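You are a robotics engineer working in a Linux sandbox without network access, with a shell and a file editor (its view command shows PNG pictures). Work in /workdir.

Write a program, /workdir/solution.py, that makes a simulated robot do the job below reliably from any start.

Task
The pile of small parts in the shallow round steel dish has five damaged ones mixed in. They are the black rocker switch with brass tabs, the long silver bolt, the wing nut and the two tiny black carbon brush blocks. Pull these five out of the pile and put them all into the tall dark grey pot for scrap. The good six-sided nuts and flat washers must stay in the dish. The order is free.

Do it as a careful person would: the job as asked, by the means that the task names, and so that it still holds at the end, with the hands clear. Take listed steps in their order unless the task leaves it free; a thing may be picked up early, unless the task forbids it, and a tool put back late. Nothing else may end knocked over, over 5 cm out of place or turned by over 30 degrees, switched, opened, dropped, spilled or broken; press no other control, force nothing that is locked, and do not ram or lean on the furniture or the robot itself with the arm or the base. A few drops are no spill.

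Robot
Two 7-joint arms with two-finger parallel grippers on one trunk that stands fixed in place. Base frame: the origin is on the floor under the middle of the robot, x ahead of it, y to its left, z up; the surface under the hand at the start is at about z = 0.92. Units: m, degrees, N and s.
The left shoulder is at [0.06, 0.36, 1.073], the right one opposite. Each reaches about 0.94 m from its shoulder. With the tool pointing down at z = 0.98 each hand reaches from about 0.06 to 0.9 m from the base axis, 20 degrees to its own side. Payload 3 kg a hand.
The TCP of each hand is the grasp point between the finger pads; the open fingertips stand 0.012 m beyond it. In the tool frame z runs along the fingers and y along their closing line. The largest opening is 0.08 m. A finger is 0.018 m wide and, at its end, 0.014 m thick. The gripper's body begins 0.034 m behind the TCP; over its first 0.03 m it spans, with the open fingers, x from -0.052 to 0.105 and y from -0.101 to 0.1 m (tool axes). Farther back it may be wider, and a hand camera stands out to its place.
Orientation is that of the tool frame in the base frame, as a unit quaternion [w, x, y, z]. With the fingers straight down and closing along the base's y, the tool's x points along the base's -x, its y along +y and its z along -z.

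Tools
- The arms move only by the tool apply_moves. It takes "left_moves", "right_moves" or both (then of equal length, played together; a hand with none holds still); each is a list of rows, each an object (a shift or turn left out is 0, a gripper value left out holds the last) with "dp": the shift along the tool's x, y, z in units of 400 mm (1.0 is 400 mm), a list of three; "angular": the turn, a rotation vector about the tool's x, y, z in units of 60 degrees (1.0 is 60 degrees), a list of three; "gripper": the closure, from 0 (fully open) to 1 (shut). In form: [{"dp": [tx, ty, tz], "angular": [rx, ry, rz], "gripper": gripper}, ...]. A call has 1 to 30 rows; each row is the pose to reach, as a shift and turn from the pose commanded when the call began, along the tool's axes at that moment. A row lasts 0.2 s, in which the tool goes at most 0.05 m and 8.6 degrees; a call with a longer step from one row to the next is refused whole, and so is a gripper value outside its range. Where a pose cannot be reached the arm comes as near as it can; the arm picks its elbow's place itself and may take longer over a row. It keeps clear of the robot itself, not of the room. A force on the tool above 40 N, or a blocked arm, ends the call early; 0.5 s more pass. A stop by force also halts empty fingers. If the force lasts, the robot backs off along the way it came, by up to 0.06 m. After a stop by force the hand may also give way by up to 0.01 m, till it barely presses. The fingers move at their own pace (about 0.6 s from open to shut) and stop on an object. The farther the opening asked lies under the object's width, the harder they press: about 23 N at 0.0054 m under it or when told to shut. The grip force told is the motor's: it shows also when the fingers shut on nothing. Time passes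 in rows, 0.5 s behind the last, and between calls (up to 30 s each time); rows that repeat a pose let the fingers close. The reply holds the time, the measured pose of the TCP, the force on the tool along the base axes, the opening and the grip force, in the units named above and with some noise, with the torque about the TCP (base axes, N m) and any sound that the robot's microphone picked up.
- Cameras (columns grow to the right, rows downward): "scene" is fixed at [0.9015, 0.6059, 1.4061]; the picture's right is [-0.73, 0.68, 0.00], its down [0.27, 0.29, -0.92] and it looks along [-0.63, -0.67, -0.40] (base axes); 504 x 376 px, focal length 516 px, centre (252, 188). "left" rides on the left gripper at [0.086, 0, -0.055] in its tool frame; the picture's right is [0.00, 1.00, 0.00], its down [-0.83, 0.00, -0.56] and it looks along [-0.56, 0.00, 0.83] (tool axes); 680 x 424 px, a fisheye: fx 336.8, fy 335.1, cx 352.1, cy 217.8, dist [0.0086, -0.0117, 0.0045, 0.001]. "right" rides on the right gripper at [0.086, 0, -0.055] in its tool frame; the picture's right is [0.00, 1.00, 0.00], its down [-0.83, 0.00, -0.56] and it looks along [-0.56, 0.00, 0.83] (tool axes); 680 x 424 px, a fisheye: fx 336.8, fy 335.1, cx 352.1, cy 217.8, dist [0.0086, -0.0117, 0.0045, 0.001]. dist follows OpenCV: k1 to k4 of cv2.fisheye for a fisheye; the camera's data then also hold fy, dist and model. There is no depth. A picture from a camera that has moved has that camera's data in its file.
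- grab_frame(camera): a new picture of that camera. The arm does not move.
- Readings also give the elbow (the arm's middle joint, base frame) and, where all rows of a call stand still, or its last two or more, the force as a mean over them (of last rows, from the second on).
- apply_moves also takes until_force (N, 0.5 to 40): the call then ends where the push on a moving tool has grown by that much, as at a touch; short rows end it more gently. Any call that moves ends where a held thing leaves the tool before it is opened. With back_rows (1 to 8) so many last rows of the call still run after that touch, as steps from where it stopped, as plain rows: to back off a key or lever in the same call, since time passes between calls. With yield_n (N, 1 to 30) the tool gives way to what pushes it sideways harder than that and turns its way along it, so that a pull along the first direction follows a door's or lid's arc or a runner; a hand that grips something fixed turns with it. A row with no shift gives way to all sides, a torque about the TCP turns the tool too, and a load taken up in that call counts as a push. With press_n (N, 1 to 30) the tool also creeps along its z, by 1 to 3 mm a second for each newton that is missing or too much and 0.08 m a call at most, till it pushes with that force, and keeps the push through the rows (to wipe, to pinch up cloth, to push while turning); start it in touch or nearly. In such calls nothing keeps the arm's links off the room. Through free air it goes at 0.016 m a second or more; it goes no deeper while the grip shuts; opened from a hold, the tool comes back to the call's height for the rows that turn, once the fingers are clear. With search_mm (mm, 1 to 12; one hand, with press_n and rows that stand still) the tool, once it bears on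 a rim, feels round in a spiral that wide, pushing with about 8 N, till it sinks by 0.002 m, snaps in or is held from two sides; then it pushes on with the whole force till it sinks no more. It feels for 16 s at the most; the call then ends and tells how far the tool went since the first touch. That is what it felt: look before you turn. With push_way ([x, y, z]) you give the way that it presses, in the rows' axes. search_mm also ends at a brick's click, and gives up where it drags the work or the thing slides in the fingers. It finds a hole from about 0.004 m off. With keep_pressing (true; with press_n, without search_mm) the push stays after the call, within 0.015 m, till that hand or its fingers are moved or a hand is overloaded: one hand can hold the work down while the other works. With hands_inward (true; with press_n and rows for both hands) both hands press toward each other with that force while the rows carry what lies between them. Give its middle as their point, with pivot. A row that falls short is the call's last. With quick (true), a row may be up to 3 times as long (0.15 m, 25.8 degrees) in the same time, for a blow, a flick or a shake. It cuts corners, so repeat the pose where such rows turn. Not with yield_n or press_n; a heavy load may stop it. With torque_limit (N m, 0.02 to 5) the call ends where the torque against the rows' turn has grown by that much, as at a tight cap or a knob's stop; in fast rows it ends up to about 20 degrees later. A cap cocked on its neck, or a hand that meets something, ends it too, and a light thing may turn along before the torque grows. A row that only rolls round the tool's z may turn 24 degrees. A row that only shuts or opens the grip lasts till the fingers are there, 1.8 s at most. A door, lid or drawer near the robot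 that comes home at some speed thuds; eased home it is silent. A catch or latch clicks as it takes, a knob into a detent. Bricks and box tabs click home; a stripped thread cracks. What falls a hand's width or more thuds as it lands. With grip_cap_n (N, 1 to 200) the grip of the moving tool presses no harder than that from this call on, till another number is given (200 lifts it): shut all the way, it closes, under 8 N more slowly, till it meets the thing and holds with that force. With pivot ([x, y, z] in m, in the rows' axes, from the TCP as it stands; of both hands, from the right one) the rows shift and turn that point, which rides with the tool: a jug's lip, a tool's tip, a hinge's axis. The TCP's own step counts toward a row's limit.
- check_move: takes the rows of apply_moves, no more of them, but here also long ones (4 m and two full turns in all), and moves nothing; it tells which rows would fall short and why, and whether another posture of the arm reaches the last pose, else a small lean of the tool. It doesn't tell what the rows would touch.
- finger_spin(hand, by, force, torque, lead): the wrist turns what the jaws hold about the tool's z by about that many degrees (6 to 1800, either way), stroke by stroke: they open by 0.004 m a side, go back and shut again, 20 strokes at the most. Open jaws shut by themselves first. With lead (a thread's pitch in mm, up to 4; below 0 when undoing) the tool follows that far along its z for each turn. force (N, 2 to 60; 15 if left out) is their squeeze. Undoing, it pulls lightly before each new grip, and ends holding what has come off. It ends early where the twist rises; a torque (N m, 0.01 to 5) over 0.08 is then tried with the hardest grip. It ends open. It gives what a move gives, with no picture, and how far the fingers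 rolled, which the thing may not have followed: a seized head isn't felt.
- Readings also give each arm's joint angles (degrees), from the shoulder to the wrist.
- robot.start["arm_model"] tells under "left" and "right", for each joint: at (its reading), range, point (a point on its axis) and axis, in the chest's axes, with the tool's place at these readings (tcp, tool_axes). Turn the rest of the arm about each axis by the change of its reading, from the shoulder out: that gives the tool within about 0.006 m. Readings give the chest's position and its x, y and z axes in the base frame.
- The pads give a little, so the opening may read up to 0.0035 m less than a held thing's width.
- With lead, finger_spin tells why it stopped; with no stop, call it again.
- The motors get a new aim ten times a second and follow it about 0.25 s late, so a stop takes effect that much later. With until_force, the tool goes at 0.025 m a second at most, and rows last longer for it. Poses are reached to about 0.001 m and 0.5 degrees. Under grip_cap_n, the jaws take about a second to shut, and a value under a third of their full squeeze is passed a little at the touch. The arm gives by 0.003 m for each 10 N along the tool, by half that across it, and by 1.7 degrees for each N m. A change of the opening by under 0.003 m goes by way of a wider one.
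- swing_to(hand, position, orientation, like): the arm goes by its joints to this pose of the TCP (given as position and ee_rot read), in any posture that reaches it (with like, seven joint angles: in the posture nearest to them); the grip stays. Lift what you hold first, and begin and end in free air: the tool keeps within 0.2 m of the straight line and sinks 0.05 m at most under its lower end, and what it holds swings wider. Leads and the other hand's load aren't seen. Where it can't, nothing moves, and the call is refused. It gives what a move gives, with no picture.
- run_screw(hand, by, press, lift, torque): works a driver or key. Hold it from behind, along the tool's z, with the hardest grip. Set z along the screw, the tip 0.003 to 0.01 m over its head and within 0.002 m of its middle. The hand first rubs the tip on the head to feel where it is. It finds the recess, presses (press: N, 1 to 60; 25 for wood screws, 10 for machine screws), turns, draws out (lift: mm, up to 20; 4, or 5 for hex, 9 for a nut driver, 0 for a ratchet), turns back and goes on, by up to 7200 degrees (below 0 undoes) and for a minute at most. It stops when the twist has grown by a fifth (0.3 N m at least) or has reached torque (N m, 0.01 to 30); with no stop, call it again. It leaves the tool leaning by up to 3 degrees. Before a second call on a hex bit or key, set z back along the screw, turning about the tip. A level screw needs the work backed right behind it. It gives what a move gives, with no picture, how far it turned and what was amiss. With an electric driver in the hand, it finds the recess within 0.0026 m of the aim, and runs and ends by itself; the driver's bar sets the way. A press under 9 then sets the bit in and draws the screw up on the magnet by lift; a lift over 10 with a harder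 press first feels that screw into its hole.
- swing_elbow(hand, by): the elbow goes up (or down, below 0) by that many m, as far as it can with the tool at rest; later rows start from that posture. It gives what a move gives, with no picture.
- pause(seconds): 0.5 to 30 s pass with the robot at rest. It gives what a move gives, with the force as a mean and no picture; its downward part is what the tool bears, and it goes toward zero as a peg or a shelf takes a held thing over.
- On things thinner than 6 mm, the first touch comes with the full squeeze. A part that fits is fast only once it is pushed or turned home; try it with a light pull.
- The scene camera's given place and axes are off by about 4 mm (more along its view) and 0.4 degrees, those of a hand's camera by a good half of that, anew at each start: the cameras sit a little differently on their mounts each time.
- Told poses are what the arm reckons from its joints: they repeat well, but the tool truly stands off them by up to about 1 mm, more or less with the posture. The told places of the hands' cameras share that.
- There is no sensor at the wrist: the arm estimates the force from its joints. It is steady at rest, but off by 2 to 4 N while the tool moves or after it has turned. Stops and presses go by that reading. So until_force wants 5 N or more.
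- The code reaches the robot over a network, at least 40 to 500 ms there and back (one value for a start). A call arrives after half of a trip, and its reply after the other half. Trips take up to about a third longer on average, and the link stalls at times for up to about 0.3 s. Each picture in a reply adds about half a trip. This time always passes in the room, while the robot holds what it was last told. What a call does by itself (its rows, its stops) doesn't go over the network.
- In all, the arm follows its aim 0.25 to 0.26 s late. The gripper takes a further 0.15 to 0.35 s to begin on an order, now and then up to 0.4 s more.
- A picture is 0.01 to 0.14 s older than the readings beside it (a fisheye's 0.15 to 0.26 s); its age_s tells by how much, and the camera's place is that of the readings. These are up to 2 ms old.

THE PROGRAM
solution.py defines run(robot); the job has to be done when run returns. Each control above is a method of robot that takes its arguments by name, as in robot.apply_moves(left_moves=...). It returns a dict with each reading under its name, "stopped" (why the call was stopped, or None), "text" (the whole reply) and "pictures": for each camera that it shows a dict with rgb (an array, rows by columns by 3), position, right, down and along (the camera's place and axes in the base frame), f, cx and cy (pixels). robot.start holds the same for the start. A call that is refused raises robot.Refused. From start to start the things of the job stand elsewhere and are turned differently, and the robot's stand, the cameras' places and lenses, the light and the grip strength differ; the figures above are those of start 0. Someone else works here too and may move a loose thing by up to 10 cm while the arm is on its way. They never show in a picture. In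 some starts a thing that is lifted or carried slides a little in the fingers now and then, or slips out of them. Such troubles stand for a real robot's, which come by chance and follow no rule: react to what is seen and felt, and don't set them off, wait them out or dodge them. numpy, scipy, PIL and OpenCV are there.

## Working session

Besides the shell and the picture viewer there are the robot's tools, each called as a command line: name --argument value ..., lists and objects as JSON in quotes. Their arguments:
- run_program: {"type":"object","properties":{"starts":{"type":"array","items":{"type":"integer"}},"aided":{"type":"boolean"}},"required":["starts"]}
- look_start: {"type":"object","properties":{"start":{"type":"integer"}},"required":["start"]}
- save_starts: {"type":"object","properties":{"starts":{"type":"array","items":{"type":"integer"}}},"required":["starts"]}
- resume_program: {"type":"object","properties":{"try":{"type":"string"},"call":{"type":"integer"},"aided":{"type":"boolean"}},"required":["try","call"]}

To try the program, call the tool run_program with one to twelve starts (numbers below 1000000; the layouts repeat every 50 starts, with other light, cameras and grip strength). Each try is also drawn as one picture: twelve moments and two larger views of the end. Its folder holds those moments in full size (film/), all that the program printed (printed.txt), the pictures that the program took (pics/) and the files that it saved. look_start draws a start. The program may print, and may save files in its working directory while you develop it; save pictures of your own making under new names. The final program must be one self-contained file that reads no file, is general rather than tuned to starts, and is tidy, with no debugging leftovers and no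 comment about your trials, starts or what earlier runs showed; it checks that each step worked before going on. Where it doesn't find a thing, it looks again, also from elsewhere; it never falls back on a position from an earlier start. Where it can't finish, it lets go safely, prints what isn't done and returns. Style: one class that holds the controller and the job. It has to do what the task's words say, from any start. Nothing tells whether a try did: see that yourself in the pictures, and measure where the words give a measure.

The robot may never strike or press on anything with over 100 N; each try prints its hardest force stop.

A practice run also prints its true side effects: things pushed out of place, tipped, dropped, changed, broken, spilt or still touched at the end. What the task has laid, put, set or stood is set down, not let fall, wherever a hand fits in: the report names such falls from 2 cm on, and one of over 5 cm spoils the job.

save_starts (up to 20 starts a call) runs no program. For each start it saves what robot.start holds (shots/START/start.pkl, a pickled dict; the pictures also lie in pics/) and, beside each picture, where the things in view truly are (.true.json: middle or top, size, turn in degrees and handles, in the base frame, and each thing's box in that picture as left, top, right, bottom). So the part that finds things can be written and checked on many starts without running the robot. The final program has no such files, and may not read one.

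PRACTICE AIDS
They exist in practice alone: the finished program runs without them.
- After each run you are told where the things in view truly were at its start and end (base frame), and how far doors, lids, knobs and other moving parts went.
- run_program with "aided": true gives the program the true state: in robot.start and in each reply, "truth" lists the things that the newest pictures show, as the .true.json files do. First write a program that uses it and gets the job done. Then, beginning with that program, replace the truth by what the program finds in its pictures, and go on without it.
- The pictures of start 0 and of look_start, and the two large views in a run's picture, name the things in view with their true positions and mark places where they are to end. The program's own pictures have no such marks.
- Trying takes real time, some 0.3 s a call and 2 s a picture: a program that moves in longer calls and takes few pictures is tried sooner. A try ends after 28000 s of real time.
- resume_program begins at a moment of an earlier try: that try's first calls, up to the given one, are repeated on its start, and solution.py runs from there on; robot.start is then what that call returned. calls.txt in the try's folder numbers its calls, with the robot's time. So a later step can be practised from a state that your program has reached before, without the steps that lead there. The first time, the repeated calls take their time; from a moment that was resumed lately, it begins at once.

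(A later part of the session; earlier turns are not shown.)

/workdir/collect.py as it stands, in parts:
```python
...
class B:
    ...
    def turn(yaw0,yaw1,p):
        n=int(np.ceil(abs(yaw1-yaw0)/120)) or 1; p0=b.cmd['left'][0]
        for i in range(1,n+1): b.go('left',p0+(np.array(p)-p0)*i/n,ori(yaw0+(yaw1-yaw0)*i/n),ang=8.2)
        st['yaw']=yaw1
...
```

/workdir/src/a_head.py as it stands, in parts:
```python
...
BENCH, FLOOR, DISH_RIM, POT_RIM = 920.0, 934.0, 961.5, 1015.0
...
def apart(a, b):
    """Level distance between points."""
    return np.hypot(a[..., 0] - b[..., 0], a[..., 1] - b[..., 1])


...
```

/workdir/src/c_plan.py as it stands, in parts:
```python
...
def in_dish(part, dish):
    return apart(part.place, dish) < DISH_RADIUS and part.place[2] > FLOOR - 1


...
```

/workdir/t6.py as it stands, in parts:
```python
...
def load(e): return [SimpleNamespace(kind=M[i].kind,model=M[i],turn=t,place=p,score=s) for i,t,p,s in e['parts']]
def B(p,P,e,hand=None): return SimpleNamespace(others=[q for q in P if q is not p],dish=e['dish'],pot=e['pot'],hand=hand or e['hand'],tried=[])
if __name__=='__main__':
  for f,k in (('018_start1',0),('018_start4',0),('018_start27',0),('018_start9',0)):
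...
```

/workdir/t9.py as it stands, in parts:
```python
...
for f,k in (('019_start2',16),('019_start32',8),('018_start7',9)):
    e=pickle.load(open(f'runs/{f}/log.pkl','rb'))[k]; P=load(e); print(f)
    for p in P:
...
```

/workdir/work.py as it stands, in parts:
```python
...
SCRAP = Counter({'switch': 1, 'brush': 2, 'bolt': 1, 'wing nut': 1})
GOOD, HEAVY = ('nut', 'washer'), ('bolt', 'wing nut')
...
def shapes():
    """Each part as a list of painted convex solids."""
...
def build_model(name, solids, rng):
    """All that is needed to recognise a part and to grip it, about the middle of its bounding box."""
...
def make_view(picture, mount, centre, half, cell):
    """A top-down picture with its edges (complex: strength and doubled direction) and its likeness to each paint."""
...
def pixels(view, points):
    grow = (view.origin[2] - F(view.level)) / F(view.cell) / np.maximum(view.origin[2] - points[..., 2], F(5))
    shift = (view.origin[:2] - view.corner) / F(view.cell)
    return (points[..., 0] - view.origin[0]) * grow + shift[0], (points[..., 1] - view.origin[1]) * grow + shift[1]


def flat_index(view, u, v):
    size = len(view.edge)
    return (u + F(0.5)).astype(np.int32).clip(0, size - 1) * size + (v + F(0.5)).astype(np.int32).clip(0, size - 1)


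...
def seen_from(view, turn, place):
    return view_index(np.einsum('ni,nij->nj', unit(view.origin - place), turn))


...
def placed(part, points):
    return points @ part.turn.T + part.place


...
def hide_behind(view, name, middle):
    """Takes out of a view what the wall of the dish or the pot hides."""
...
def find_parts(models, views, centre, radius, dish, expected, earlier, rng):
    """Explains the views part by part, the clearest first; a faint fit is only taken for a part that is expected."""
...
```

run_program --starts '[3,18,24,44,46,30]' --aided true

```text
start 3: the program ran to its end; ended at 458 s after 257 calls; force stops 0; side effects: none; picture: runs/020_start3/film.png
truly, at the start (base frame, m): spare switch middle [0.502, -0.13, 0.941], turned 90.0 degrees; steel quench pot middle [0.529, 0.107, 0.968], turned -67.0 degrees; bolt middle [0.569, -0.098, 0.943], turned 88.0 degrees; worn carbon brush middle [0.486, -0.126, 0.941], turned 91.0 degrees; used carbon brush middle [0.492, -0.067, 0.942], turned 90.0 degrees; wing nut middle [0.472, -0.1, 0.944], turned 90.0 degrees; top right small parts cabinet drawer middle [0.4, -0.694, 1.089], slid to 0.0 (shut 0.0, open 0.125); dusting brush middle [0.66, -0.46, 0.928], turned 98.0 degrees; nut middle [0.538, -0.145, 0.938], turned 90.0 degrees; spare switch rocker middle [0.513, -0.13, 0.941], turned to -10.0 degrees (shut -10.0, open 10.0); steel flat bar middle [0.59, -0.56, 0.924], turned 90.0 degrees; washer middle [0.532, -0.056, 0.935], turned 90.0 degrees
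truly, at the end (base frame, m): spare switch middle [0.663, -0.032, 0.929], turned -124.0 degrees; steel quench pot middle [0.529, 0.107, 0.968], turned -67.0 degrees; bolt middle [0.593, 0.003, 0.929], turned -101.0 degrees; used carbon brush middle [0.442, 0.147, 0.925], turned 115.0 degrees
truly, parts that move: top right small parts cabinet drawer slides from 0 (shut) to 125 (open) mm: 0 at the start, 0 to 0 on the way, 0 at the end; spare switch rocker turns from -10 (shut) to 10 (open) degrees: -10 at the start, -10 to -10 on the way, -10 at the end; middle right small parts cabinet drawer slides from 0 (shut) to 125 (open) mm: 0 at the start, 0 to 0 on the way, 0 at the end; top middle small parts cabinet drawer slides from 0 (shut) to 125 (open) mm: 0 at the start, 0 to 0 on the way, 0 at the end; bottom right small parts cabinet drawer slides from 0 (shut) to 125 (open) mm: 0 at the start, 0 to 0 on the way, 0 at the end; brush box flap turns from 0 (shut) to 130 (open) degrees: -0 at the start, -0 to -0 on the way, -0 at the end; tape hook slides from 0 (shut) to 48 (open) mm: -0 at the start, -0 to -0 on the way, -0 at the end; combination pliers handle turns from 0 (shut) to 32 (open) degrees: 0 at the start, 0 to 0 on the way, 0 at the end
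Not done; not seen to reach the pot: switch, brush, brush, bolt, wing nut
+win62 +swi48 +bru16 +bru26 dragbol +bol17 Mbol Mwor Mwin Mbol Mwor Mwas Mwas Mwas Mwin Mbol Mwor Mwin Mwas Mwas Mnut Mbol Mwor Mspa | clock 457.6 cpu 54

start 18: the program ran to its end; ended at 431 s after 257 calls; force stops 0; side effects: none; picture: runs/020_start18/film.png
truly, at the start (base frame, m): spare switch middle [0.452, -0.08, 0.941], turned 90.0 degrees; steel quench pot middle [0.621, 0.252, 0.968], turned 178.0 degrees; bolt middle [0.519, -0.048, 0.943], turned 88.0 degrees; worn carbon brush middle [0.436, -0.076, 0.941], turned 91.0 degrees; used carbon brush middle [0.442, -0.017, 0.942], turned 90.0 degrees; wing nut middle [0.422, -0.05, 0.944], turned 90.0 degrees; nut middle [0.488, -0.095, 0.938], turned 90.0 degrees; spare switch rocker middle [0.463, -0.08, 0.941], turned to -10.0 degrees (shut -10.0, open 10.0); nut middle [0.469, -0.062, 0.938], turned 90.0 degrees; washer middle [0.5, -0.064, 0.935], turned 90.0 degrees; steel parts dish middle [0.47, -0.05, 0.941], turned 90.0 degrees; nut middle [0.469, -0.038, 0.938], turned 90.0 degrees; washer middle [0.5, -0.036, 0.935], turned 90.0 degrees; dusting brush middle [0.61, -0.41, 0.928], turned 98.0 degrees; washer middle [0.482, -0.006, 0.935], turned 90.0 degrees; flat screwdriver middle [0.709, -0.183, 0.93], turned -70.0 degrees
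truly, at the end (base frame, m): spare switch middle [0.474, 0.098, 0.927], turned 127.0 degrees; steel quench pot middle [0.621, 0.252, 0.968], turned 178.0 degrees; bolt middle [0.605, 0.114, 0.926], turned -96.0 degrees; worn carbon brush middle [0.552, -0.044, 0.924], turned -104.0 degrees; used carbon brush middle [0.591, 0.195, 0.926], turned -119.0 degrees; wing nut middle [0.671, 0.211, 0.926], turned 136.0 degrees; steel flat bar middle [0.54, -0.51, 0.924], turned 90.0 degrees
truly, parts that move: spare switch rocker turns from -10 (shut) to 10 (open) degrees: -10 at the start, -10 to -9.9 on the way, -9.9 at the end; middle right small parts cabinet drawer slides from 0 (shut) to 125 (open) mm: 0 at the start, 0 to 0 on the way, 0 at the end; bottom right small parts cabinet drawer slides from 0 (shut) to 125 (open) mm: 0 at the start, 0 to 0 on the way, 0 at the end; middle middle small parts cabinet drawer slides from 0 (shut) to 125 (open) mm: 0 at the start, 0 to 0 on the way, 0 at the end; combination pliers handle turns from 0 (shut) to 32 (open) degrees: 0 at the start, 0 to 0 on the way, 0 at the end; diagonal pliers handle turns from 0 (shut) to 32 (open) degrees: 0 at the start, 0 to 0 on the way, 0 at the end; brush box flap turns from 0 (shut) to 130 (open) degrees: -0 at the start, -0 to -0 on the way, -0 at the end; grinder switch slides from 0 (shut) to 12 (open) mm: -0 at the start, -0 to -0 on the way, -0 at the end
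Not done; not seen to reach the pot: switch, brush, brush, bolt, wing nut
+win60 +swi47 +bru15 +bru27 dragbol +bol14 Muse Mwin Mspa Mwas Muse Mwor Mwas Muse Mwin Mwin | clock 430.9 cpu 55

start 24: the program ran to its end; ended at 575 s after 258 calls; force stops 0; side effects: none; picture: runs/020_start24/film.png
truly, at the start (base frame, m): spare switch middle [0.452, -0.13, 0.941], turned 90.0 degrees; steel quench pot middle [0.517, 0.235, 0.968], turned -97.0 degrees; bolt middle [0.519, -0.098, 0.943], turned 88.0 degrees; worn carbon brush middle [0.436, -0.127, 0.941], turned 91.0 degrees; used carbon brush middle [0.442, -0.067, 0.942], turned 90.0 degrees; wing nut middle [0.422, -0.1, 0.944], turned 90.0 degrees; grinder plug middle [0.76, 0.209, 0.933], turned 110.0 degrees; pin spanner middle [0.681, 0.043, 0.924], turned 96.0 degrees; combination pliers handle middle [0.747, 0.316, 0.929], turned to 0.0 degrees (shut 0.0, open 32.0); combination pliers middle [0.732, 0.343, 0.929], turned -2.0 degrees; washer middle [0.482, -0.056, 0.935], turned 90.0 degrees; dusting brush middle [0.61, -0.46, 0.928], turned 98.0 degrees; washer middle [0.5, -0.086, 0.935], turned 90.0 degrees; nut middle [0.488, -0.145, 0.938], turned 90.0 degrees; nut middle [0.469, -0.088, 0.938], turned 90.0 degrees; flat screwdriver middle [0.708, -0.233, 0.93], turned -70.0 degrees
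truly, at the end (base frame, m): spare switch middle [0.539, 0.065, 0.933], turned 158.0 degrees; steel quench pot middle [0.517, 0.235, 0.968], turned -97.0 degrees; bolt middle [0.456, 0.204, 0.935], turned 63.0 degrees; worn carbon brush middle [0.491, 0.017, 0.923], turned 103.0 degrees; used carbon brush middle [0.586, 0.216, 0.928], turned 69.0 degrees; wing nut middle [0.463, 0.224, 0.926], turned -32.0 degrees
truly, parts that move: combination pliers handle turns from 0 (shut) to 32 (open) degrees: 0 at the start, 0 to 0 on the way, 0 at the end; top right small parts cabinet drawer slides from 0 (shut) to 125 (open) mm: 0 at the start, 0 to 0 on the way, 0 at the end; middle right small parts cabinet drawer slides from 0 (shut) to 125 (open) mm: 0 at the start, 0 to 0 on the way, 0 at the end; top middle small parts cabinet drawer slides from 0 (shut) to 125 (open) mm: 0 at the start, 0 to 0 on the way, 0 at the end; bottom right small parts cabinet drawer slides from 0 (shut) to 125 (open) mm: 0 at the start, 0 to 0 on the way, 0 at the end; spare switch rocker turns from -10 (shut) to 10 (open) degrees: -10 at the start, -10 to -10 on the way, -10 at the end; brush box flap turns from 0 (shut) to 130 (open) degrees: -0 at the start, -0 to -0 on the way, -0 at the end; grinder switch slides from 0 (shut) to 12 (open) mm: -0 at the start, -0 to -0 on the way, -0 at the end
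Not done; not seen to reach the pot: switch, brush, brush, bolt, wing nut
+win70 +swi48 +bru15 +bru27 dragbol +bol9 Mbol Mwin Mwor Mwas Mwas Mnut Muse Mwor Mwas Mbol Mwin | clock 574.4 cpu 60

start 44: the program ran to its end; ended at 501 s after 269 calls; force stops 0; side effects: none; picture: runs/020_start44/film.png
truly, at the start (base frame, m): spare switch middle [0.502, -0.08, 0.941], turned 90.0 degrees; steel quench pot middle [0.568, 0.16, 0.968], turned 106.0 degrees; bolt middle [0.569, -0.048, 0.943], turned 88.0 degrees; worn carbon brush middle [0.486, -0.076, 0.941], turned 91.0 degrees; used carbon brush middle [0.492, -0.017, 0.942], turned 90.0 degrees; wing nut middle [0.472, -0.05, 0.944], turned 90.0 degrees; grinder plug middle [0.81, 0.259, 0.933], turned 110.0 degrees; nut middle [0.538, -0.095, 0.938], turned 90.0 degrees; spare switch rocker middle [0.513, -0.08, 0.941], turned to -10.0 degrees (shut -10.0, open 10.0); pin spanner middle [0.731, 0.093, 0.924], turned 96.0 degrees; combination pliers handle middle [0.797, 0.366, 0.929], turned to 0.0 degrees (shut 0.0, open 32.0); nut middle [0.519, -0.062, 0.938], turned 90.0 degrees; washer middle [0.55, -0.064, 0.935], turned 90.0 degrees; combination pliers middle [0.782, 0.394, 0.929], turned -2.0 degrees; steel parts dish middle [0.52, -0.05, 0.941], turned 90.0 degrees; nut middle [0.519, -0.038, 0.938], turned 90.0 degrees
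truly, at the end (base frame, m): spare switch middle [0.576, 0.059, 0.927], turned 14.0 degrees; steel quench pot middle [0.568, 0.16, 0.968], turned 106.0 degrees; bolt middle [0.56, -0.042, 0.943], turned 89.0 degrees; worn carbon brush middle [0.653, 0.063, 0.923], turned 13.0 degrees; used carbon brush middle [0.524, 0.129, 0.927], turned -35.0 degrees
truly, parts that move: spare switch rocker turns from -10 (shut) to 10 (open) degrees: -10 at the start, -10 to -9.9 on the way, -9.9 at the end; combination pliers handle turns from 0 (shut) to 32 (open) degrees: 0 at the start, 0 to 0 on the way, 0 at the end; top right small parts cabinet drawer slides from 0 (shut) to 125 (open) mm: 0 at the start, 0 to 0 on the way, 0 at the end; middle right small parts cabinet drawer slides from 0 (shut) to 125 (open) mm: 0 at the start, 0 to 0 on the way, 0 at the end; top middle small parts cabinet drawer slides from 0 (shut) to 125 (open) mm: 0 at the start, 0 to 0 on the way, 0 at the end; bottom right small parts cabinet drawer slides from 0 (shut) to 125 (open) mm: 0 at the start, 0 to 0 on the way, 0 at the end; brush box flap turns from 0 (shut) to 130 (open) degrees: -0 at the start, -0 to -0 on the way, -0 at the end; spindle lock button slides from 0 (shut) to 4 (open) mm: -0 at the start, -0 to -0 on the way, -0 at the end
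Not done; not seen to reach the pot: switch, brush, brush, bolt, wing nut
+win58 +swi48 +bru15 +bru35 dragbol dragbol dragbol Mspa Muse Mwin Mspa Mbol Mwin Mwas Mwas Mspa Muse Mwin Mspa Mbol Mwin Mwas Mwas | clock 500.5 cpu 89

start 46: the program ran to its end; ended at 534 s after 271 calls; force stops 0; side effects: none; picture: runs/020_start46/film.png
truly, at the start (base frame, m): spare switch middle [0.452, -0.08, 0.941], turned 90.0 degrees; steel quench pot middle [0.341, 0.307, 0.968], turned -155.0 degrees; bolt middle [0.519, -0.048, 0.943], turned 88.0 degrees; worn carbon brush middle [0.436, -0.077, 0.941], turned 91.0 degrees; used carbon brush middle [0.442, -0.017, 0.942], turned 90.0 degrees; wing nut middle [0.422, -0.05, 0.944], turned 90.0 degrees; grinder plug middle [0.76, 0.259, 0.933], turned 110.0 degrees; combination pliers handle middle [0.747, 0.366, 0.929], turned to 0.0 degrees (shut 0.0, open 32.0); pin spanner middle [0.681, 0.093, 0.924], turned 96.0 degrees; combination pliers middle [0.732, 0.393, 0.929], turned -2.0 degrees; insulating tape middle [0.75, 0.47, 0.929], turned 90.0 degrees; nut middle [0.488, -0.095, 0.938], turned 90.0 degrees; flat screwdriver middle [0.708, -0.183, 0.93], turned -70.0 degrees; diagonal pliers middle [0.876, 0.254, 0.929], turned 81.0 degrees; spare switch rocker middle [0.462, -0.081, 0.941], turned to -10.0 degrees (shut -10.0, open 10.0); washer middle [0.482, -0.006, 0.935], turned 90.0 degrees
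truly, at the end (base frame, m): spare switch middle [0.534, 0.085, 0.927], turned 129.0 degrees; steel quench pot middle [0.341, 0.307, 0.968], turned -155.0 degrees; bolt middle [0.51, -0.055, 0.943], turned 90.0 degrees; used carbon brush middle [0.271, 0.245, 0.925], turned 102.0 degrees; wing nut middle [0.3, 0.254, 0.925], turned -49.0 degrees; steel flat bar middle [0.54, -0.51, 0.924], turned 90.0 degrees
truly, parts that move: combination pliers handle turns from 0 (shut) to 32 (open) degrees: 0 at the start, 0 to 0 on the way, 0 at the end; spare switch rocker turns from -10 (shut) to 10 (open) degrees: -10 at the start, -10 to -10 on the way, -10 at the end; top right small parts cabinet drawer slides from 0 (shut) to 125 (open) mm: 0 at the start, 0 to 0 on the way, 0 at the end; middle right small parts cabinet drawer slides from 0 (shut) to 125 (open) mm: 0 at the start, 0 to 0 on the way, 0 at the end; top middle small parts cabinet drawer slides from 0 (shut) to 125 (open) mm: 0 at the start, 0 to 0 on the way, 0 at the end; bottom right small parts cabinet drawer slides from 0 (shut) to 125 (open) mm: 0 at the start, 0 to 0 on the way, 0 at the end; middle middle small parts cabinet drawer slides from 0 (shut) to 125 (open) mm: 0 at the start, 0 to 0 on the way, 0 at the end; brush box flap turns from 0 (shut) to 130 (open) degrees: -0 at the start, -0 to -0 on the way, -0 at the end
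Not done; not seen to reach the pot: switch, brush, brush, bolt, wing nut
+win66 slip +swi48 +bru15 +bru35 dragbol dragbol dragbol Muse Mwin Mspa Mwas Muse Mwin Mbol Mwas Mwas | clock 533.6 cpu 86

start 30: the program ran to its end; ended at 553 s after 280 calls; force stops 0; side effects: none; picture: runs/020_start30/film.png
truly, at the start (base frame, m): spare switch middle [0.452, -0.08, 0.941], turned 90.0 degrees; steel quench pot middle [0.529, 0.257, 0.968], turned 136.0 degrees; bolt middle [0.519, -0.048, 0.943], turned 88.0 degrees; worn carbon brush middle [0.436, -0.077, 0.941], turned 91.0 degrees; used carbon brush middle [0.442, -0.017, 0.942], turned 90.0 degrees; wing nut middle [0.422, -0.05, 0.944], turned 90.0 degrees; nut middle [0.488, -0.095, 0.938], turned 90.0 degrees; spare switch rocker middle [0.462, -0.081, 0.941], turned to -10.0 degrees (shut -10.0, open 10.0); washer middle [0.5, -0.064, 0.935], turned 90.0 degrees; nut middle [0.469, -0.062, 0.938], turned 90.0 degrees; washer middle [0.5, -0.036, 0.935], turned 90.0 degrees; nut middle [0.469, -0.038, 0.938], turned 90.0 degrees; steel parts dish middle [0.47, -0.05, 0.941], turned 90.0 degrees; washer middle [0.482, -0.006, 0.935], turned 90.0 degrees; grinder plug middle [0.76, 0.259, 0.933], turned 110.0 degrees; flat screwdriver middle [0.708, -0.183, 0.93], turned -70.0 degrees
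truly, at the end (base frame, m): spare switch middle [0.282, -0.002, 0.927], turned 92.0 degrees; steel quench pot middle [0.529, 0.257, 0.968], turned 136.0 degrees; bolt middle [0.504, 0.111, 0.927], turned -80.0 degrees; worn carbon brush middle [0.328, 0.002, 0.923], turned 32.0 degrees; used carbon brush middle [0.423, 0.305, 0.926], turned -51.0 degrees; wing nut middle [0.515, 0.071, 0.93], turned -54.0 degrees; steel flat bar middle [0.54, -0.51, 0.924], turned 90.0 degrees
truly, parts that move: spare switch rocker turns from -10 (shut) to 10 (open) degrees: -10 at the start, -10 to -10 on the way, -10 at the end; middle right small parts cabinet drawer slides from 0 (shut) to 125 (open) mm: 0 at the start, 0 to 0 on the way, 0 at the end; bottom right small parts cabinet drawer slides from 0 (shut) to 125 (open) mm: 0 at the start, 0 to 0 on the way, 0 at the end; combination pliers handle turns from 0 (shut) to 32 (open) degrees: 0 at the start, 0 to 0 on the way, 0 at the end; brush box flap turns from 0 (shut) to 130 (open) degrees: -0 at the start, -0 to -0 on the way, -0 at the end; spindle lock button slides from 0 (shut) to 4 (open) mm: -0 at the start, -0 to -0 on the way, -0 at the end; grinder switch slides from 0 (shut) to 12 (open) mm: -0 at the start, -0 to -0 on the way, -0 at the end; disc guard turns from -40 (shut) to 40 (open) degrees: -0 at the start, -0 to -0 on the way, -0 at the end
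Not done; not seen to reach the pot: switch, brush, brush, bolt, wing nut
+win66 +swi49 +bru15 +bru27 dragbol dragbol +bol11 | clock 552.4 cpu 82
```

```bash
cd /workdir; for s in 3 18 24 44 46 30; do echo "== $s"; grep -A7 "plan bolt.*WAY" runs/020_start$s/notes.txt | grep -E "WAY|press|survey|STOP" | sed -E 's/\[[0-9. ]{40,}\]//; s/(was|nut)[0-9]+ ?//g; s/^survey.*bol/    -> bol/' | cut -c1-170; done; grep -h "at \[" runs/020_start30/notes.txt | grep survey | cut -c1-90 | tail -11
```

```text
== 3
   plan bolt     0.65 at [43.   2.9 11.5] ang [-99.  -5.  -1.] op 0.0 sl 0.00 WAY [-10.   6.]  | 
   press [42.6  3.3 12.1] F [0.6, 1.5, 5.0] 188.0
   press [33.2  8.8 12.4] F [1.6, -0.8, 7.5] 189.9
    -> bol40[40,8,7] 
== 18
   plan bolt     0.65 at [43.4  1.9 11.8] ang [-91.  -4.  -3.] op 0.0 sl -0.00 WAY [-10.   6.]  | 
   press [43.8  2.4 12.2] F [-0.4, -0.5, 4.2] 182.4
   press [33.9  6.9 12.1] F [1.0, 1.8, 6.9] 184.1
    -> bol36[40,7,7]
== 24
   plan bolt     0.65 at [42.3  2.8 12. ] ang [-96.  -5.  -3.] op 0.0 sl -0.01 WAY [-12.   0.]  | 
   press [41.8  2.5 12.5] F [0.4, 0.3, 4.0] 228.3
   press [30.9  2.9 12.9] F [1.8, 1.5, 3.0] 230.6
    -> bol43[38,1,7] 
== 44
   plan bolt     0.64 at [43.   1.8 11.7] ang [-85.  -5.   3.] op 0.0 sl 0.00 WAY [-12.   0.]  | 
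   press [43.7  1.7 11.5] F [-1.9, 1.3, 4.4] 190.1
   press [33.   2.1 12.6] F [0.3, 1.1, 6.4] 191.9
    -> bol39[48,2,7] 
   plan bolt     0.68 at [45.8  4.7 11.6] ang [-144.    2.    7.] op 0.0 sl -0.02 WAY [-12.   0.]  | 
   press [46.3  3.9 11.4] F [-1.2, 1.6, 4.9] 251.6
   press [34.7  3.7 12.2] F [2.1, 1.5, 8.0] 253.5
    -> bol39[47,2,7] 
   plan bolt     0.67 at [44.6 -1.  12.5] ang [-30.   2.  -6.] op 0.0 sl 0.01 WAY [-10.   6.]  | 
   press [45.1 -1.7 12.3] F [-2.1, 1.3, 7.1] 306.3
   press [35.2  3.8 12.2] F [1.4, -0.5, 4.7] 308.2
survey l pot [ 45. 208.] 4 call 152 t 328.1 at [ 36. 126.] MISS:spar[56, 109, -7] MISS:used[4, 179, -7] MISS:wing[7, 97, -9]
    -> bolt[40, 8, 9] MISS:wing[7, 97, -9] MISS:wash[12, 44, 1] MISS:wash[24, 15, 1]
survey l pot [ 45. 208.] 6 call 176 t 358.7 at [ 53. 142.] MISS:spar[56, 109, -7] MISS:used[4, 179, -7] MISS:wing[7, 97, -9]
== 46
   plan bolt     0.64 at [41.9  4.2 11.4] ang [-104.   -4.    3.] op 0.0 sl 0.00 WAY [-12.   0.]  | 
   press [42.7  4.1 10.9] F [-1.7, 0.2, 3.9] 206.4
   press [31.8  3.6 12. ] F [0.8, 0.6, 6.5] 208.3
    -> bol41[47,3,7] 
   plan bolt     0.67 at [44.5 -0.9 11.8] ang [-41.  -3.  -3.] op 0.0 sl 0.00 WAY [-12.   0.]  | 
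   press [44.2 -1.7 11.5] F [-2.5, -0.2, 5.3] 265.4
   press [32.7 -1.9 12.4] F [1.6, 0.0, 3.0] 267.4
    -> bol42[47,2,7] 
   plan bolt     0.68 at [44.8  9.  11.2] ang [-153.   -3.    3.] op 0.0 sl 0.02 WAY [-10.  -6.]  | 
   press [45.1  8.8 10.8] F [-2.7, 0.8, 5.6] 323.1
   press [35.5  2.9 10.8] F [-1.5, 0.8, 7.7] 325.0
survey l pot [-130.  357.] 4 call 153 t 345.0 at [-157.  299.] MISS:used[-199, 295, -9] MISS:wing[-170, 304, -9]
survey l pot [-130.  357.] 5 call 165 t 362.2 at [16. 84.] MISS:spar[64, 135, -7] MISS:wash[12, 44, 1]
survey l pot [-130.  357.] 6 call 177 t 379.8 at [-184.  293.] MISS:used[-199, 295, -9] MISS:wing[-170, 304, -9]
== 30
   plan bolt     0.64 at [43.2  2.1 11.7] ang [-91.  -4.   1.] op 0.0 sl 0.01 WAY [-12.   0.]  | 
   press [43.4  1.9 11.8] F [-1.5, 0.0, 4.0] 202.3
   press [31.9  1.6 13. ] F [1.2, 0.6, 6.8] 204.2
    -> bol28[47,2,7]
   plan bolt     0.69 at [48.2 -1.4 12.2] ang [-154.   -3.    3.] op 0.0 sl 0.00 WAY [-10.  -6.]  | 
   press [48.2 -0.8 12. ] F [-0.9, -0.5, 5.0] 264.3
   press [38.5 -7.3 12.1] F [0.7, 0.4, 4.6] 266.3
    -> bol19[38,-4,8]
survey l pot [ 59. 306.] 4 call 152 t 345.7 at [ 48. 253.] 
survey l pot [ 59. 306.] 5 call 164 t 363.2 at [-64.  60.] 
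survey l pot [ 59. 306.] 6 call 176 t 380.6 at [  4. 289.] 
survey l pot [ 59. 306.] 7 call 188 t 398.3 at [-64.  48.] 
survey l pot [ 59. 306.] 8 call 200 t 415.8 at [ 54. 243.] 
survey l pot [ 59. 306.] 9 call 212 t 433.3 at [207. 168.] 
survey l pot [ 59. 306.] 10 call 224 t 450.9 at [176.  57.] 
survey r pot [ 59. 306.] 11 call 239 t 477.6 at [ 235. -100.] 
survey l pot [ 59. 306.] 12 call 253 t 504.1 at [256. 304.] 
survey l pot [ 59. 306.] 13 call 265 t 521.4 at [160. 381.] 
survey r pot [ 59. 306.] 14 call 278 t 544.3 at [227.  -6.] 
```

```bash
cd /workdir; cat > t10.py <<'E'
# caches candidates on logged bench surveys
import pickle,sys,glob,time,os
from work import *
from multiprocessing import Pool
np.set_printoptions(suppress=True,precision=0,linewidth=200); cv2.setNumThreads(1)
rng=np.random.default_rng(0)
M=[build_model(k,s,rng) for k,s in shapes().items()]
TRUE = {'spare switch': 'switch', 'used carbon brush': 'brush', 'worn carbon brush': 'brush', 'bolt': 'bolt', 'wing nut': 'wing nut', 'nut': 'nut', 'washer': 'washer'}
def mkviews(e):
    views=[make_view(p,e['mount'],[*e['centre'],e['level']+6],e['radius']+20,.4) for p in e['pics']]
    for v in views:
        hide_behind(v,'dish',e['dish']); hide_behind(v,'pot',e['pot'])
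    return views
def one(f):
    e=pickle.load(open(f,'rb'))
    P=find_parts(M,mkviews(e),e['centre'],e['radius'],e['dish'],SCRAP,[],np.random.default_rng(1))
    e['parts']=[([m is p.model for m in M].index(True),p.turn,p.place,p.score) for p in P]
    pickle.dump(e,open(f,'wb'))
if __name__=='__main__':
    os.makedirs('bench',exist_ok=True); files=[]
    for f in sorted(sum([glob.glob('runs/'+a+'/log.pkl') for a in sys.argv[1:]],[])):
        seen=[]; L=pickle.load(open(f,'rb'))
        for k,e in enumerate(L):
            key=np.r_[e['centre'],e['level']*10]
            if e['level']==920 and not any(np.abs(key-o).max()<15 for o in seen):
                seen.append(key)
                if '020_' in f:
                    for o in L[k+1:]+[x for x in L[:k] if x['level']==920]:
                        e['truth']+=[t for t in o['truth'] if t['name'] not in GOOD and t['name'] not in [q['name'] for q in e['truth']]]
                files.append('bench/%s_%02d.pkl'%(f.split('/')[1].replace('start',''),k)); pickle.dump(e,open(files[-1],'wb'))
    print(len(files),flush=True)
    with Pool(2) as p: p.map(one,files,1)
E
export OMP_NUM_THREADS=1 OPENBLAS_NUM_THREADS=1; df -h /workdir | tail -1; time python3 t10.py '020*' '019*' '017*' 018_start7
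```

```text
/dev/vda        252G  5.8G   76G   8% /
111
Still running in the background as job /tmp/bash_jobs.1000/ad919bbdf0d5 (pid 5655).
```

```bash
cd /workdir; cat > t11.py <<'E'
from t10 import *
np.set_printoptions(suppress=True,precision=2,linewidth=200)
def feats(part,views):
    m=part.model; paints={}; sight=0; ring=0; ringn=0; ed=0; bright=0
    for view in views:
        side=seen_from(view,part.turn[None],part.place[None])[0]
        idx=flat_index(view,*pixels(view,placed(part,m.outline[side,:,0]))); sh=view.seen.ravel()[idx].mean(); sight+=sh
        if m.patches is not None:
            idx=flat_index(view,*pixels(view,placed(part,m.patches[side]))); c=m.coats[side]; ok=view.seen.ravel()[idx]
            val=view.maps[1][1][idx*5+c]
            for k in np.unique(c[ok]): paints.setdefault(k,[]).extend(val[ok&(c==k)])
        body=np.zeros(view.seen.shape,np.uint8)
        for solid in m.solids:
            cv2.fillConvexPoly(body,cv2.convexHull(np.stack(pixels(view,placed(part,solid))[::-1],-1).round().astype(np.int32)),1)
        d=cv2.distanceTransform(1-body,cv2.DIST_L2,3)*view.cell
        band=(d>2.5)&(d<12)&view.seen
        ring+=(np.abs(view.edge)[band]**3).sum(); ringn+=band.sum()
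    downs=m.rests.inv().apply([0,0,-1])@part.turn.T
    tilt=np.degrees(np.arccos(-downs[:,2].min().clip(-1,1))); gap=placed(part,m.feet)[:,2].min()-BENCH
    return dict(sight=sight,paint={int(k):float(np.mean(v)) for k,v in paints.items()},ring=1000*ring/max(ringn,1),tilt=tilt,gap=gap)
def doit(f):
    e=pickle.load(open(f,'rb')); P=[SimpleNamespace(kind=M[i].kind,model=M[i],turn=t,place=p,score=s) for i,t,p,s in e['parts']]
    T=[t for t in e['truth'] if t['name'] not in GOOD]; views=None; out=[]; hit=set()
    for p in P:
        if p.kind in GOOD or apart(p.place,e['pot'])<48 or in_dish(p,e['dish']): continue
        views=views or mkviews(e)
        d=[np.linalg.norm((np.array(t['centre'])*1000-p.place)*[1,1,.5]) if TRUE[t['name']]==p.kind else 99 for t in T]+[99]
        if min(d)<7: hit.add(int(np.argmin(d)))
        out.append(dict(f=f[6:-4],kind=p.kind,score=float(p.score),true=min(d)<7,err=min(d),r=apart(p.place,e['centre']),pot=apart(p.place,e['pot']),dish=apart(p.place,e['dish']),**feats(p,views)))
    for i,t in enumerate(T):
        c=np.array(t['centre'])*1000
        if i not in hit and apart(c,e['centre'])<70 and apart(c,e['pot'])>48 and c[2]<936 and apart(c,e['dish'])>62: out.append(dict(f=f[6:-4],miss=t['name'],r=apart(c,e['centre']),pot=apart(c,e['pot']),dish=apart(c,e['dish'])))
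    return out
if __name__=='__main__':
    with Pool(2) as p: R=sum(p.map(doit,sorted(glob.glob('bench/*.pkl'))),[])
    pickle.dump(R,open('feat.pkl','wb'))
    for r in R:
        if 'miss' in r: print('MISS',r['f'],r['miss'],'r%d p%d d%d'%(r['r'],r['pot'],r['dish']))
    for kind in SCRAP:
      for true in (1,0):
        L=sorted([r for r in R if r.get('kind')==kind and r['true']==true],key=lambda r:r['score']*(1 if true else -1))
        print(kind,'TRUE' if true else 'FALSE',len(L))
        for r in L[:14 if kind=='brush' else 8]: print('  %s %.2f n%.1f ring %.0f tilt %.0f gap %.1f %s r%d p%d d%d'%(r['f'],r['score'],r['sight'],r['ring'],r['tilt'],r['gap'],' '.join('%.2f'%r['paint'][k] for k in sorted(r['paint'])),r['r'],r['pot'],r['dish']))
E
export OMP_NUM_THREADS=1 OPENBLAS_NUM_THREADS=1; time python3 t11.py
```

```text
switch TRUE 10
  020_3_04 0.27 n6.0 ring 4 tilt 0 gap -0.1 0.92 0.35 0.64 r82 p191 d157
  019_8_14 0.27 n6.0 ring 3 tilt 8 gap -4.8 0.79 0.60 0.00 r0 p145 d286
  019_8_13 0.33 n6.0 ring 3 tilt 0 gap 0.2 0.98 0.60 0.60 r46 p145 d287
  020_3_09 0.37 n6.0 ring 2 tilt 0 gap 0.1 0.98 0.64 0.68 r53 p191 d158
  020_46_07 0.43 n6.0 ring 2 tilt 0 gap 1.0 0.97 0.73 0.93 r75 p294 d147
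  020_44_05 0.48 n6.0 ring 5 tilt 0 gap -0.0 0.95 0.91 0.82 r41 p102 d120
  020_44_06 0.51 n4.9 ring 6 tilt 0 gap 0.2 0.97 0.89 0.71 r36 p102 d120
  020_18_04 0.52 n6.0 ring 10 tilt 0 gap 0.5 0.98 0.83 0.91 r61 p217 d145
switch FALSE 4
  018_7_41 0.30 n3.1 ring 29 tilt 24 gap 4.0 0.99 0.83 r31 p229 d498
  018_7_35 0.19 n3.4 ring 30 tilt 62 gap -3.9 0.99 0.00 r40 p157 d491
  018_7_43 0.15 n5.6 ring 17 tilt 25 gap -2.2 0.98 0.00 1.00 r66 p254 d549
  018_7_49 0.13 n6.0 ring 22 tilt 9 gap 1.0 0.91 0.00 r31 p198 d503
brush TRUE 21
  020_44_06 0.18 n1.8 ring 6 tilt 0 gap -0.1 0.99 0.92 r61 p51 d178
  017_0_07 0.25 n5.9 ring 4 tilt 16 gap -0.9 0.96 0.84 r35 p221 d97
  020_44_04 0.27 n2.5 ring 6 tilt 3 gap 0.9 0.98 0.69 r61 p51 d178
  020_18_06 0.28 n3.4 ring 1 tilt 0 gap 0.1 1.00 0.86 r20 p304 d81
  020_18_05 0.30 n4.0 ring 2 tilt 0 gap 1.1 1.00 0.87 r4 p65 d273
  020_18_03 0.31 n3.0 ring 2 tilt 0 gap 1.0 1.00 0.81 r54 p64 d274
  020_3_03 0.32 n4.9 ring 5 tilt 35 gap -0.8 1.00 0.95 r55 p114 d102
  019_32_08 0.33 n3.8 ring 10 tilt 0 gap 1.2 0.97 0.98 r3 p62 d93
  019_32_10 0.34 n4.0 ring 10 tilt 0 gap 0.8 0.94 0.97 r22 p62 d93
  020_3_07 0.34 n5.0 ring 5 tilt 34 gap -0.5 1.00 0.95 r59 p114 d102
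  020_18_07 0.34 n4.0 ring 1 tilt 0 gap 1.0 1.00 0.88 r25 p65 d273
  020_46_04 0.35 n4.0 ring 2 tilt 0 gap 0.7 0.99 0.91 r42 p92 d355
  020_3_06 0.35 n5.8 ring 4 tilt 39 gap -0.6 1.00 0.95 r23 p115 d101
  020_46_06 0.35 n5.4 ring 3 tilt 0 gap 0.7 0.98 0.90 r15 p92 d355
brush FALSE 64
  018_7_43 0.47 n6.0 ring 21 tilt 24 gap 0.5 1.00 r40 p233 d522
  018_7_44 0.46 n6.0 ring 20 tilt 34 gap 2.9 1.00 r69 p232 d520
  018_7_35 0.43 n6.0 ring 39 tilt 7 gap 2.0 0.99 r23 p206 d501
  018_7_49 0.41 n6.0 ring 34 tilt 53 gap -2.4 0.98 r7 p162 d487
  018_7_49 0.41 n6.0 ring 36 tilt 43 gap -2.3 0.99 r43 p205 d500
  018_7_41 0.40 n4.9 ring 13 tilt 50 gap -1.3 0.99 r54 p240 d561
  018_7_33 0.38 n6.0 ring 14 tilt 47 gap 2.2 0.94 r25 p139 d408
  018_7_35 0.38 n6.0 ring 26 tilt 17 gap -0.8 1.00 r82 p265 d543
  018_7_41 0.37 n2.7 ring 17 tilt 58 gap 6.0 0.97 r63 p246 d570
  018_7_33 0.36 n6.0 ring 15 tilt 70 gap -3.3 0.98 r4 p139 d431
  018_7_43 0.34 n3.1 ring 38 tilt 37 gap -0.3 0.98 r52 p208 d514
  018_7_44 0.34 n6.0 ring 24 tilt 55 gap 3.8 1.00 r43 p276 d548
  018_7_32 0.24 n2.4 ring 3 tilt 30 gap 5.7 0.99 r43 p50 d388
  019_2_07 0.22 n1.8 ring 9 tilt 57 gap -2.4 1.00 r68 p50 d369
bolt TRUE 9
  019_21_11 0.23 n2.9 ring 8 tilt 0 gap -0.1 0.74 r68 p66 d177
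  019_21_07 0.24 n3.9 ring 4 tilt 3 gap 0.2 0.71 r3 p67 d177
  020_3_06 0.25 n5.9 ring 5 tilt 0 gap 0.4 0.82 r56 p122 d125
  020_18_05 0.25 n5.6 ring 3 tilt 4 gap 0.3 0.76 r81 p141 d211
  020_3_03 0.27 n5.3 ring 5 tilt 0 gap 0.3 0.85 r67 p121 d126
  020_3_04 0.27 n6.0 ring 5 tilt 0 gap 0.6 0.82 r56 p122 d125
  020_18_07 0.27 n5.5 ring 3 tilt 4 gap 0.7 0.80 r77 p140 d212
  020_24_03 0.28 n2.2 ring 19 tilt 20 gap 3.0 0.78 r10 p60 d305
bolt FALSE 10
  018_7_43 0.63 n1.9 ring 41 tilt 43 gap 3.6 0.74 r57 p170 d476
  020_18_09 0.24 n5.2 ring 39 tilt 16 gap 0.6 0.88 r87 p354 d277
  020_46_13 0.21 n6.0 ring 31 tilt 18 gap 6.1 0.89 r61 p555 d276
  020_30_14 0.19 n6.0 ring 33 tilt 16 gap 6.2 0.94 r56 p399 d279
  020_30_11 0.18 n6.0 ring 36 tilt 12 gap 3.4 0.91 r85 p396 d278
  020_18_13 0.17 n6.0 ring 30 tilt 7 gap 0.1 0.78 r70 p354 d278
  020_44_13 0.16 n6.0 ring 28 tilt 23 gap 2.3 0.70 r60 p332 d280
  020_24_13 0.16 n6.0 ring 42 tilt 14 gap -1.9 0.82 r42 p427 d279
wing nut TRUE 21
  020_46_06 0.33 n4.0 ring 3 tilt 9 gap 0.5  r17 p65 d348
  020_24_03 0.33 n2.3 ring 18 tilt 11 gap -1.6  r16 p51 d323
  020_3_05 0.36 n5.2 ring 10 tilt 10 gap 0.0  r56 p115 d92
  019_7_15 0.37 n6.0 ring 2 tilt 10 gap 0.3  r36 p168 d216
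  020_18_11 0.37 n4.7 ring 6 tilt 17 gap -0.8  r49 p64 d329
  019_14_07 0.38 n5.9 ring 6 tilt 10 gap 0.2  r65 p130 d155
  020_3_03 0.38 n5.0 ring 9 tilt 10 gap 0.3  r65 p115 d93
  019_7_17 0.39 n6.0 ring 3 tilt 10 gap 1.3  r7 p174 d210
wing nut FALSE 14
  018_7_33 0.35 n6.0 ring 29 tilt 61 gap 2.4  r57 p181 d483
  018_7_41 0.33 n6.0 ring 32 tilt 24 gap 3.5  r37 p184 d488
  018_7_43 0.25 n6.0 ring 30 tilt 9 gap 4.2  r34 p202 d496
  018_7_35 0.23 n6.0 ring 22 tilt 19 gap -0.5  r40 p224 d517
  018_7_49 0.21 n6.0 ring 17 tilt 16 gap 0.9  r64 p213 d487
  018_7_44 0.21 n6.0 ring 10 tilt 13 gap 1.3  r61 p223 d486
  018_7_32 0.19 n6.0 ring 31 tilt 37 gap -6.5  r85 p158 d488
  020_44_12 0.18 n6.0 ring 27 tilt 0 gap 0.5  r79 p283 d490
real	0m59.025s
user	1m36.413s
sys	0m4.930s
```

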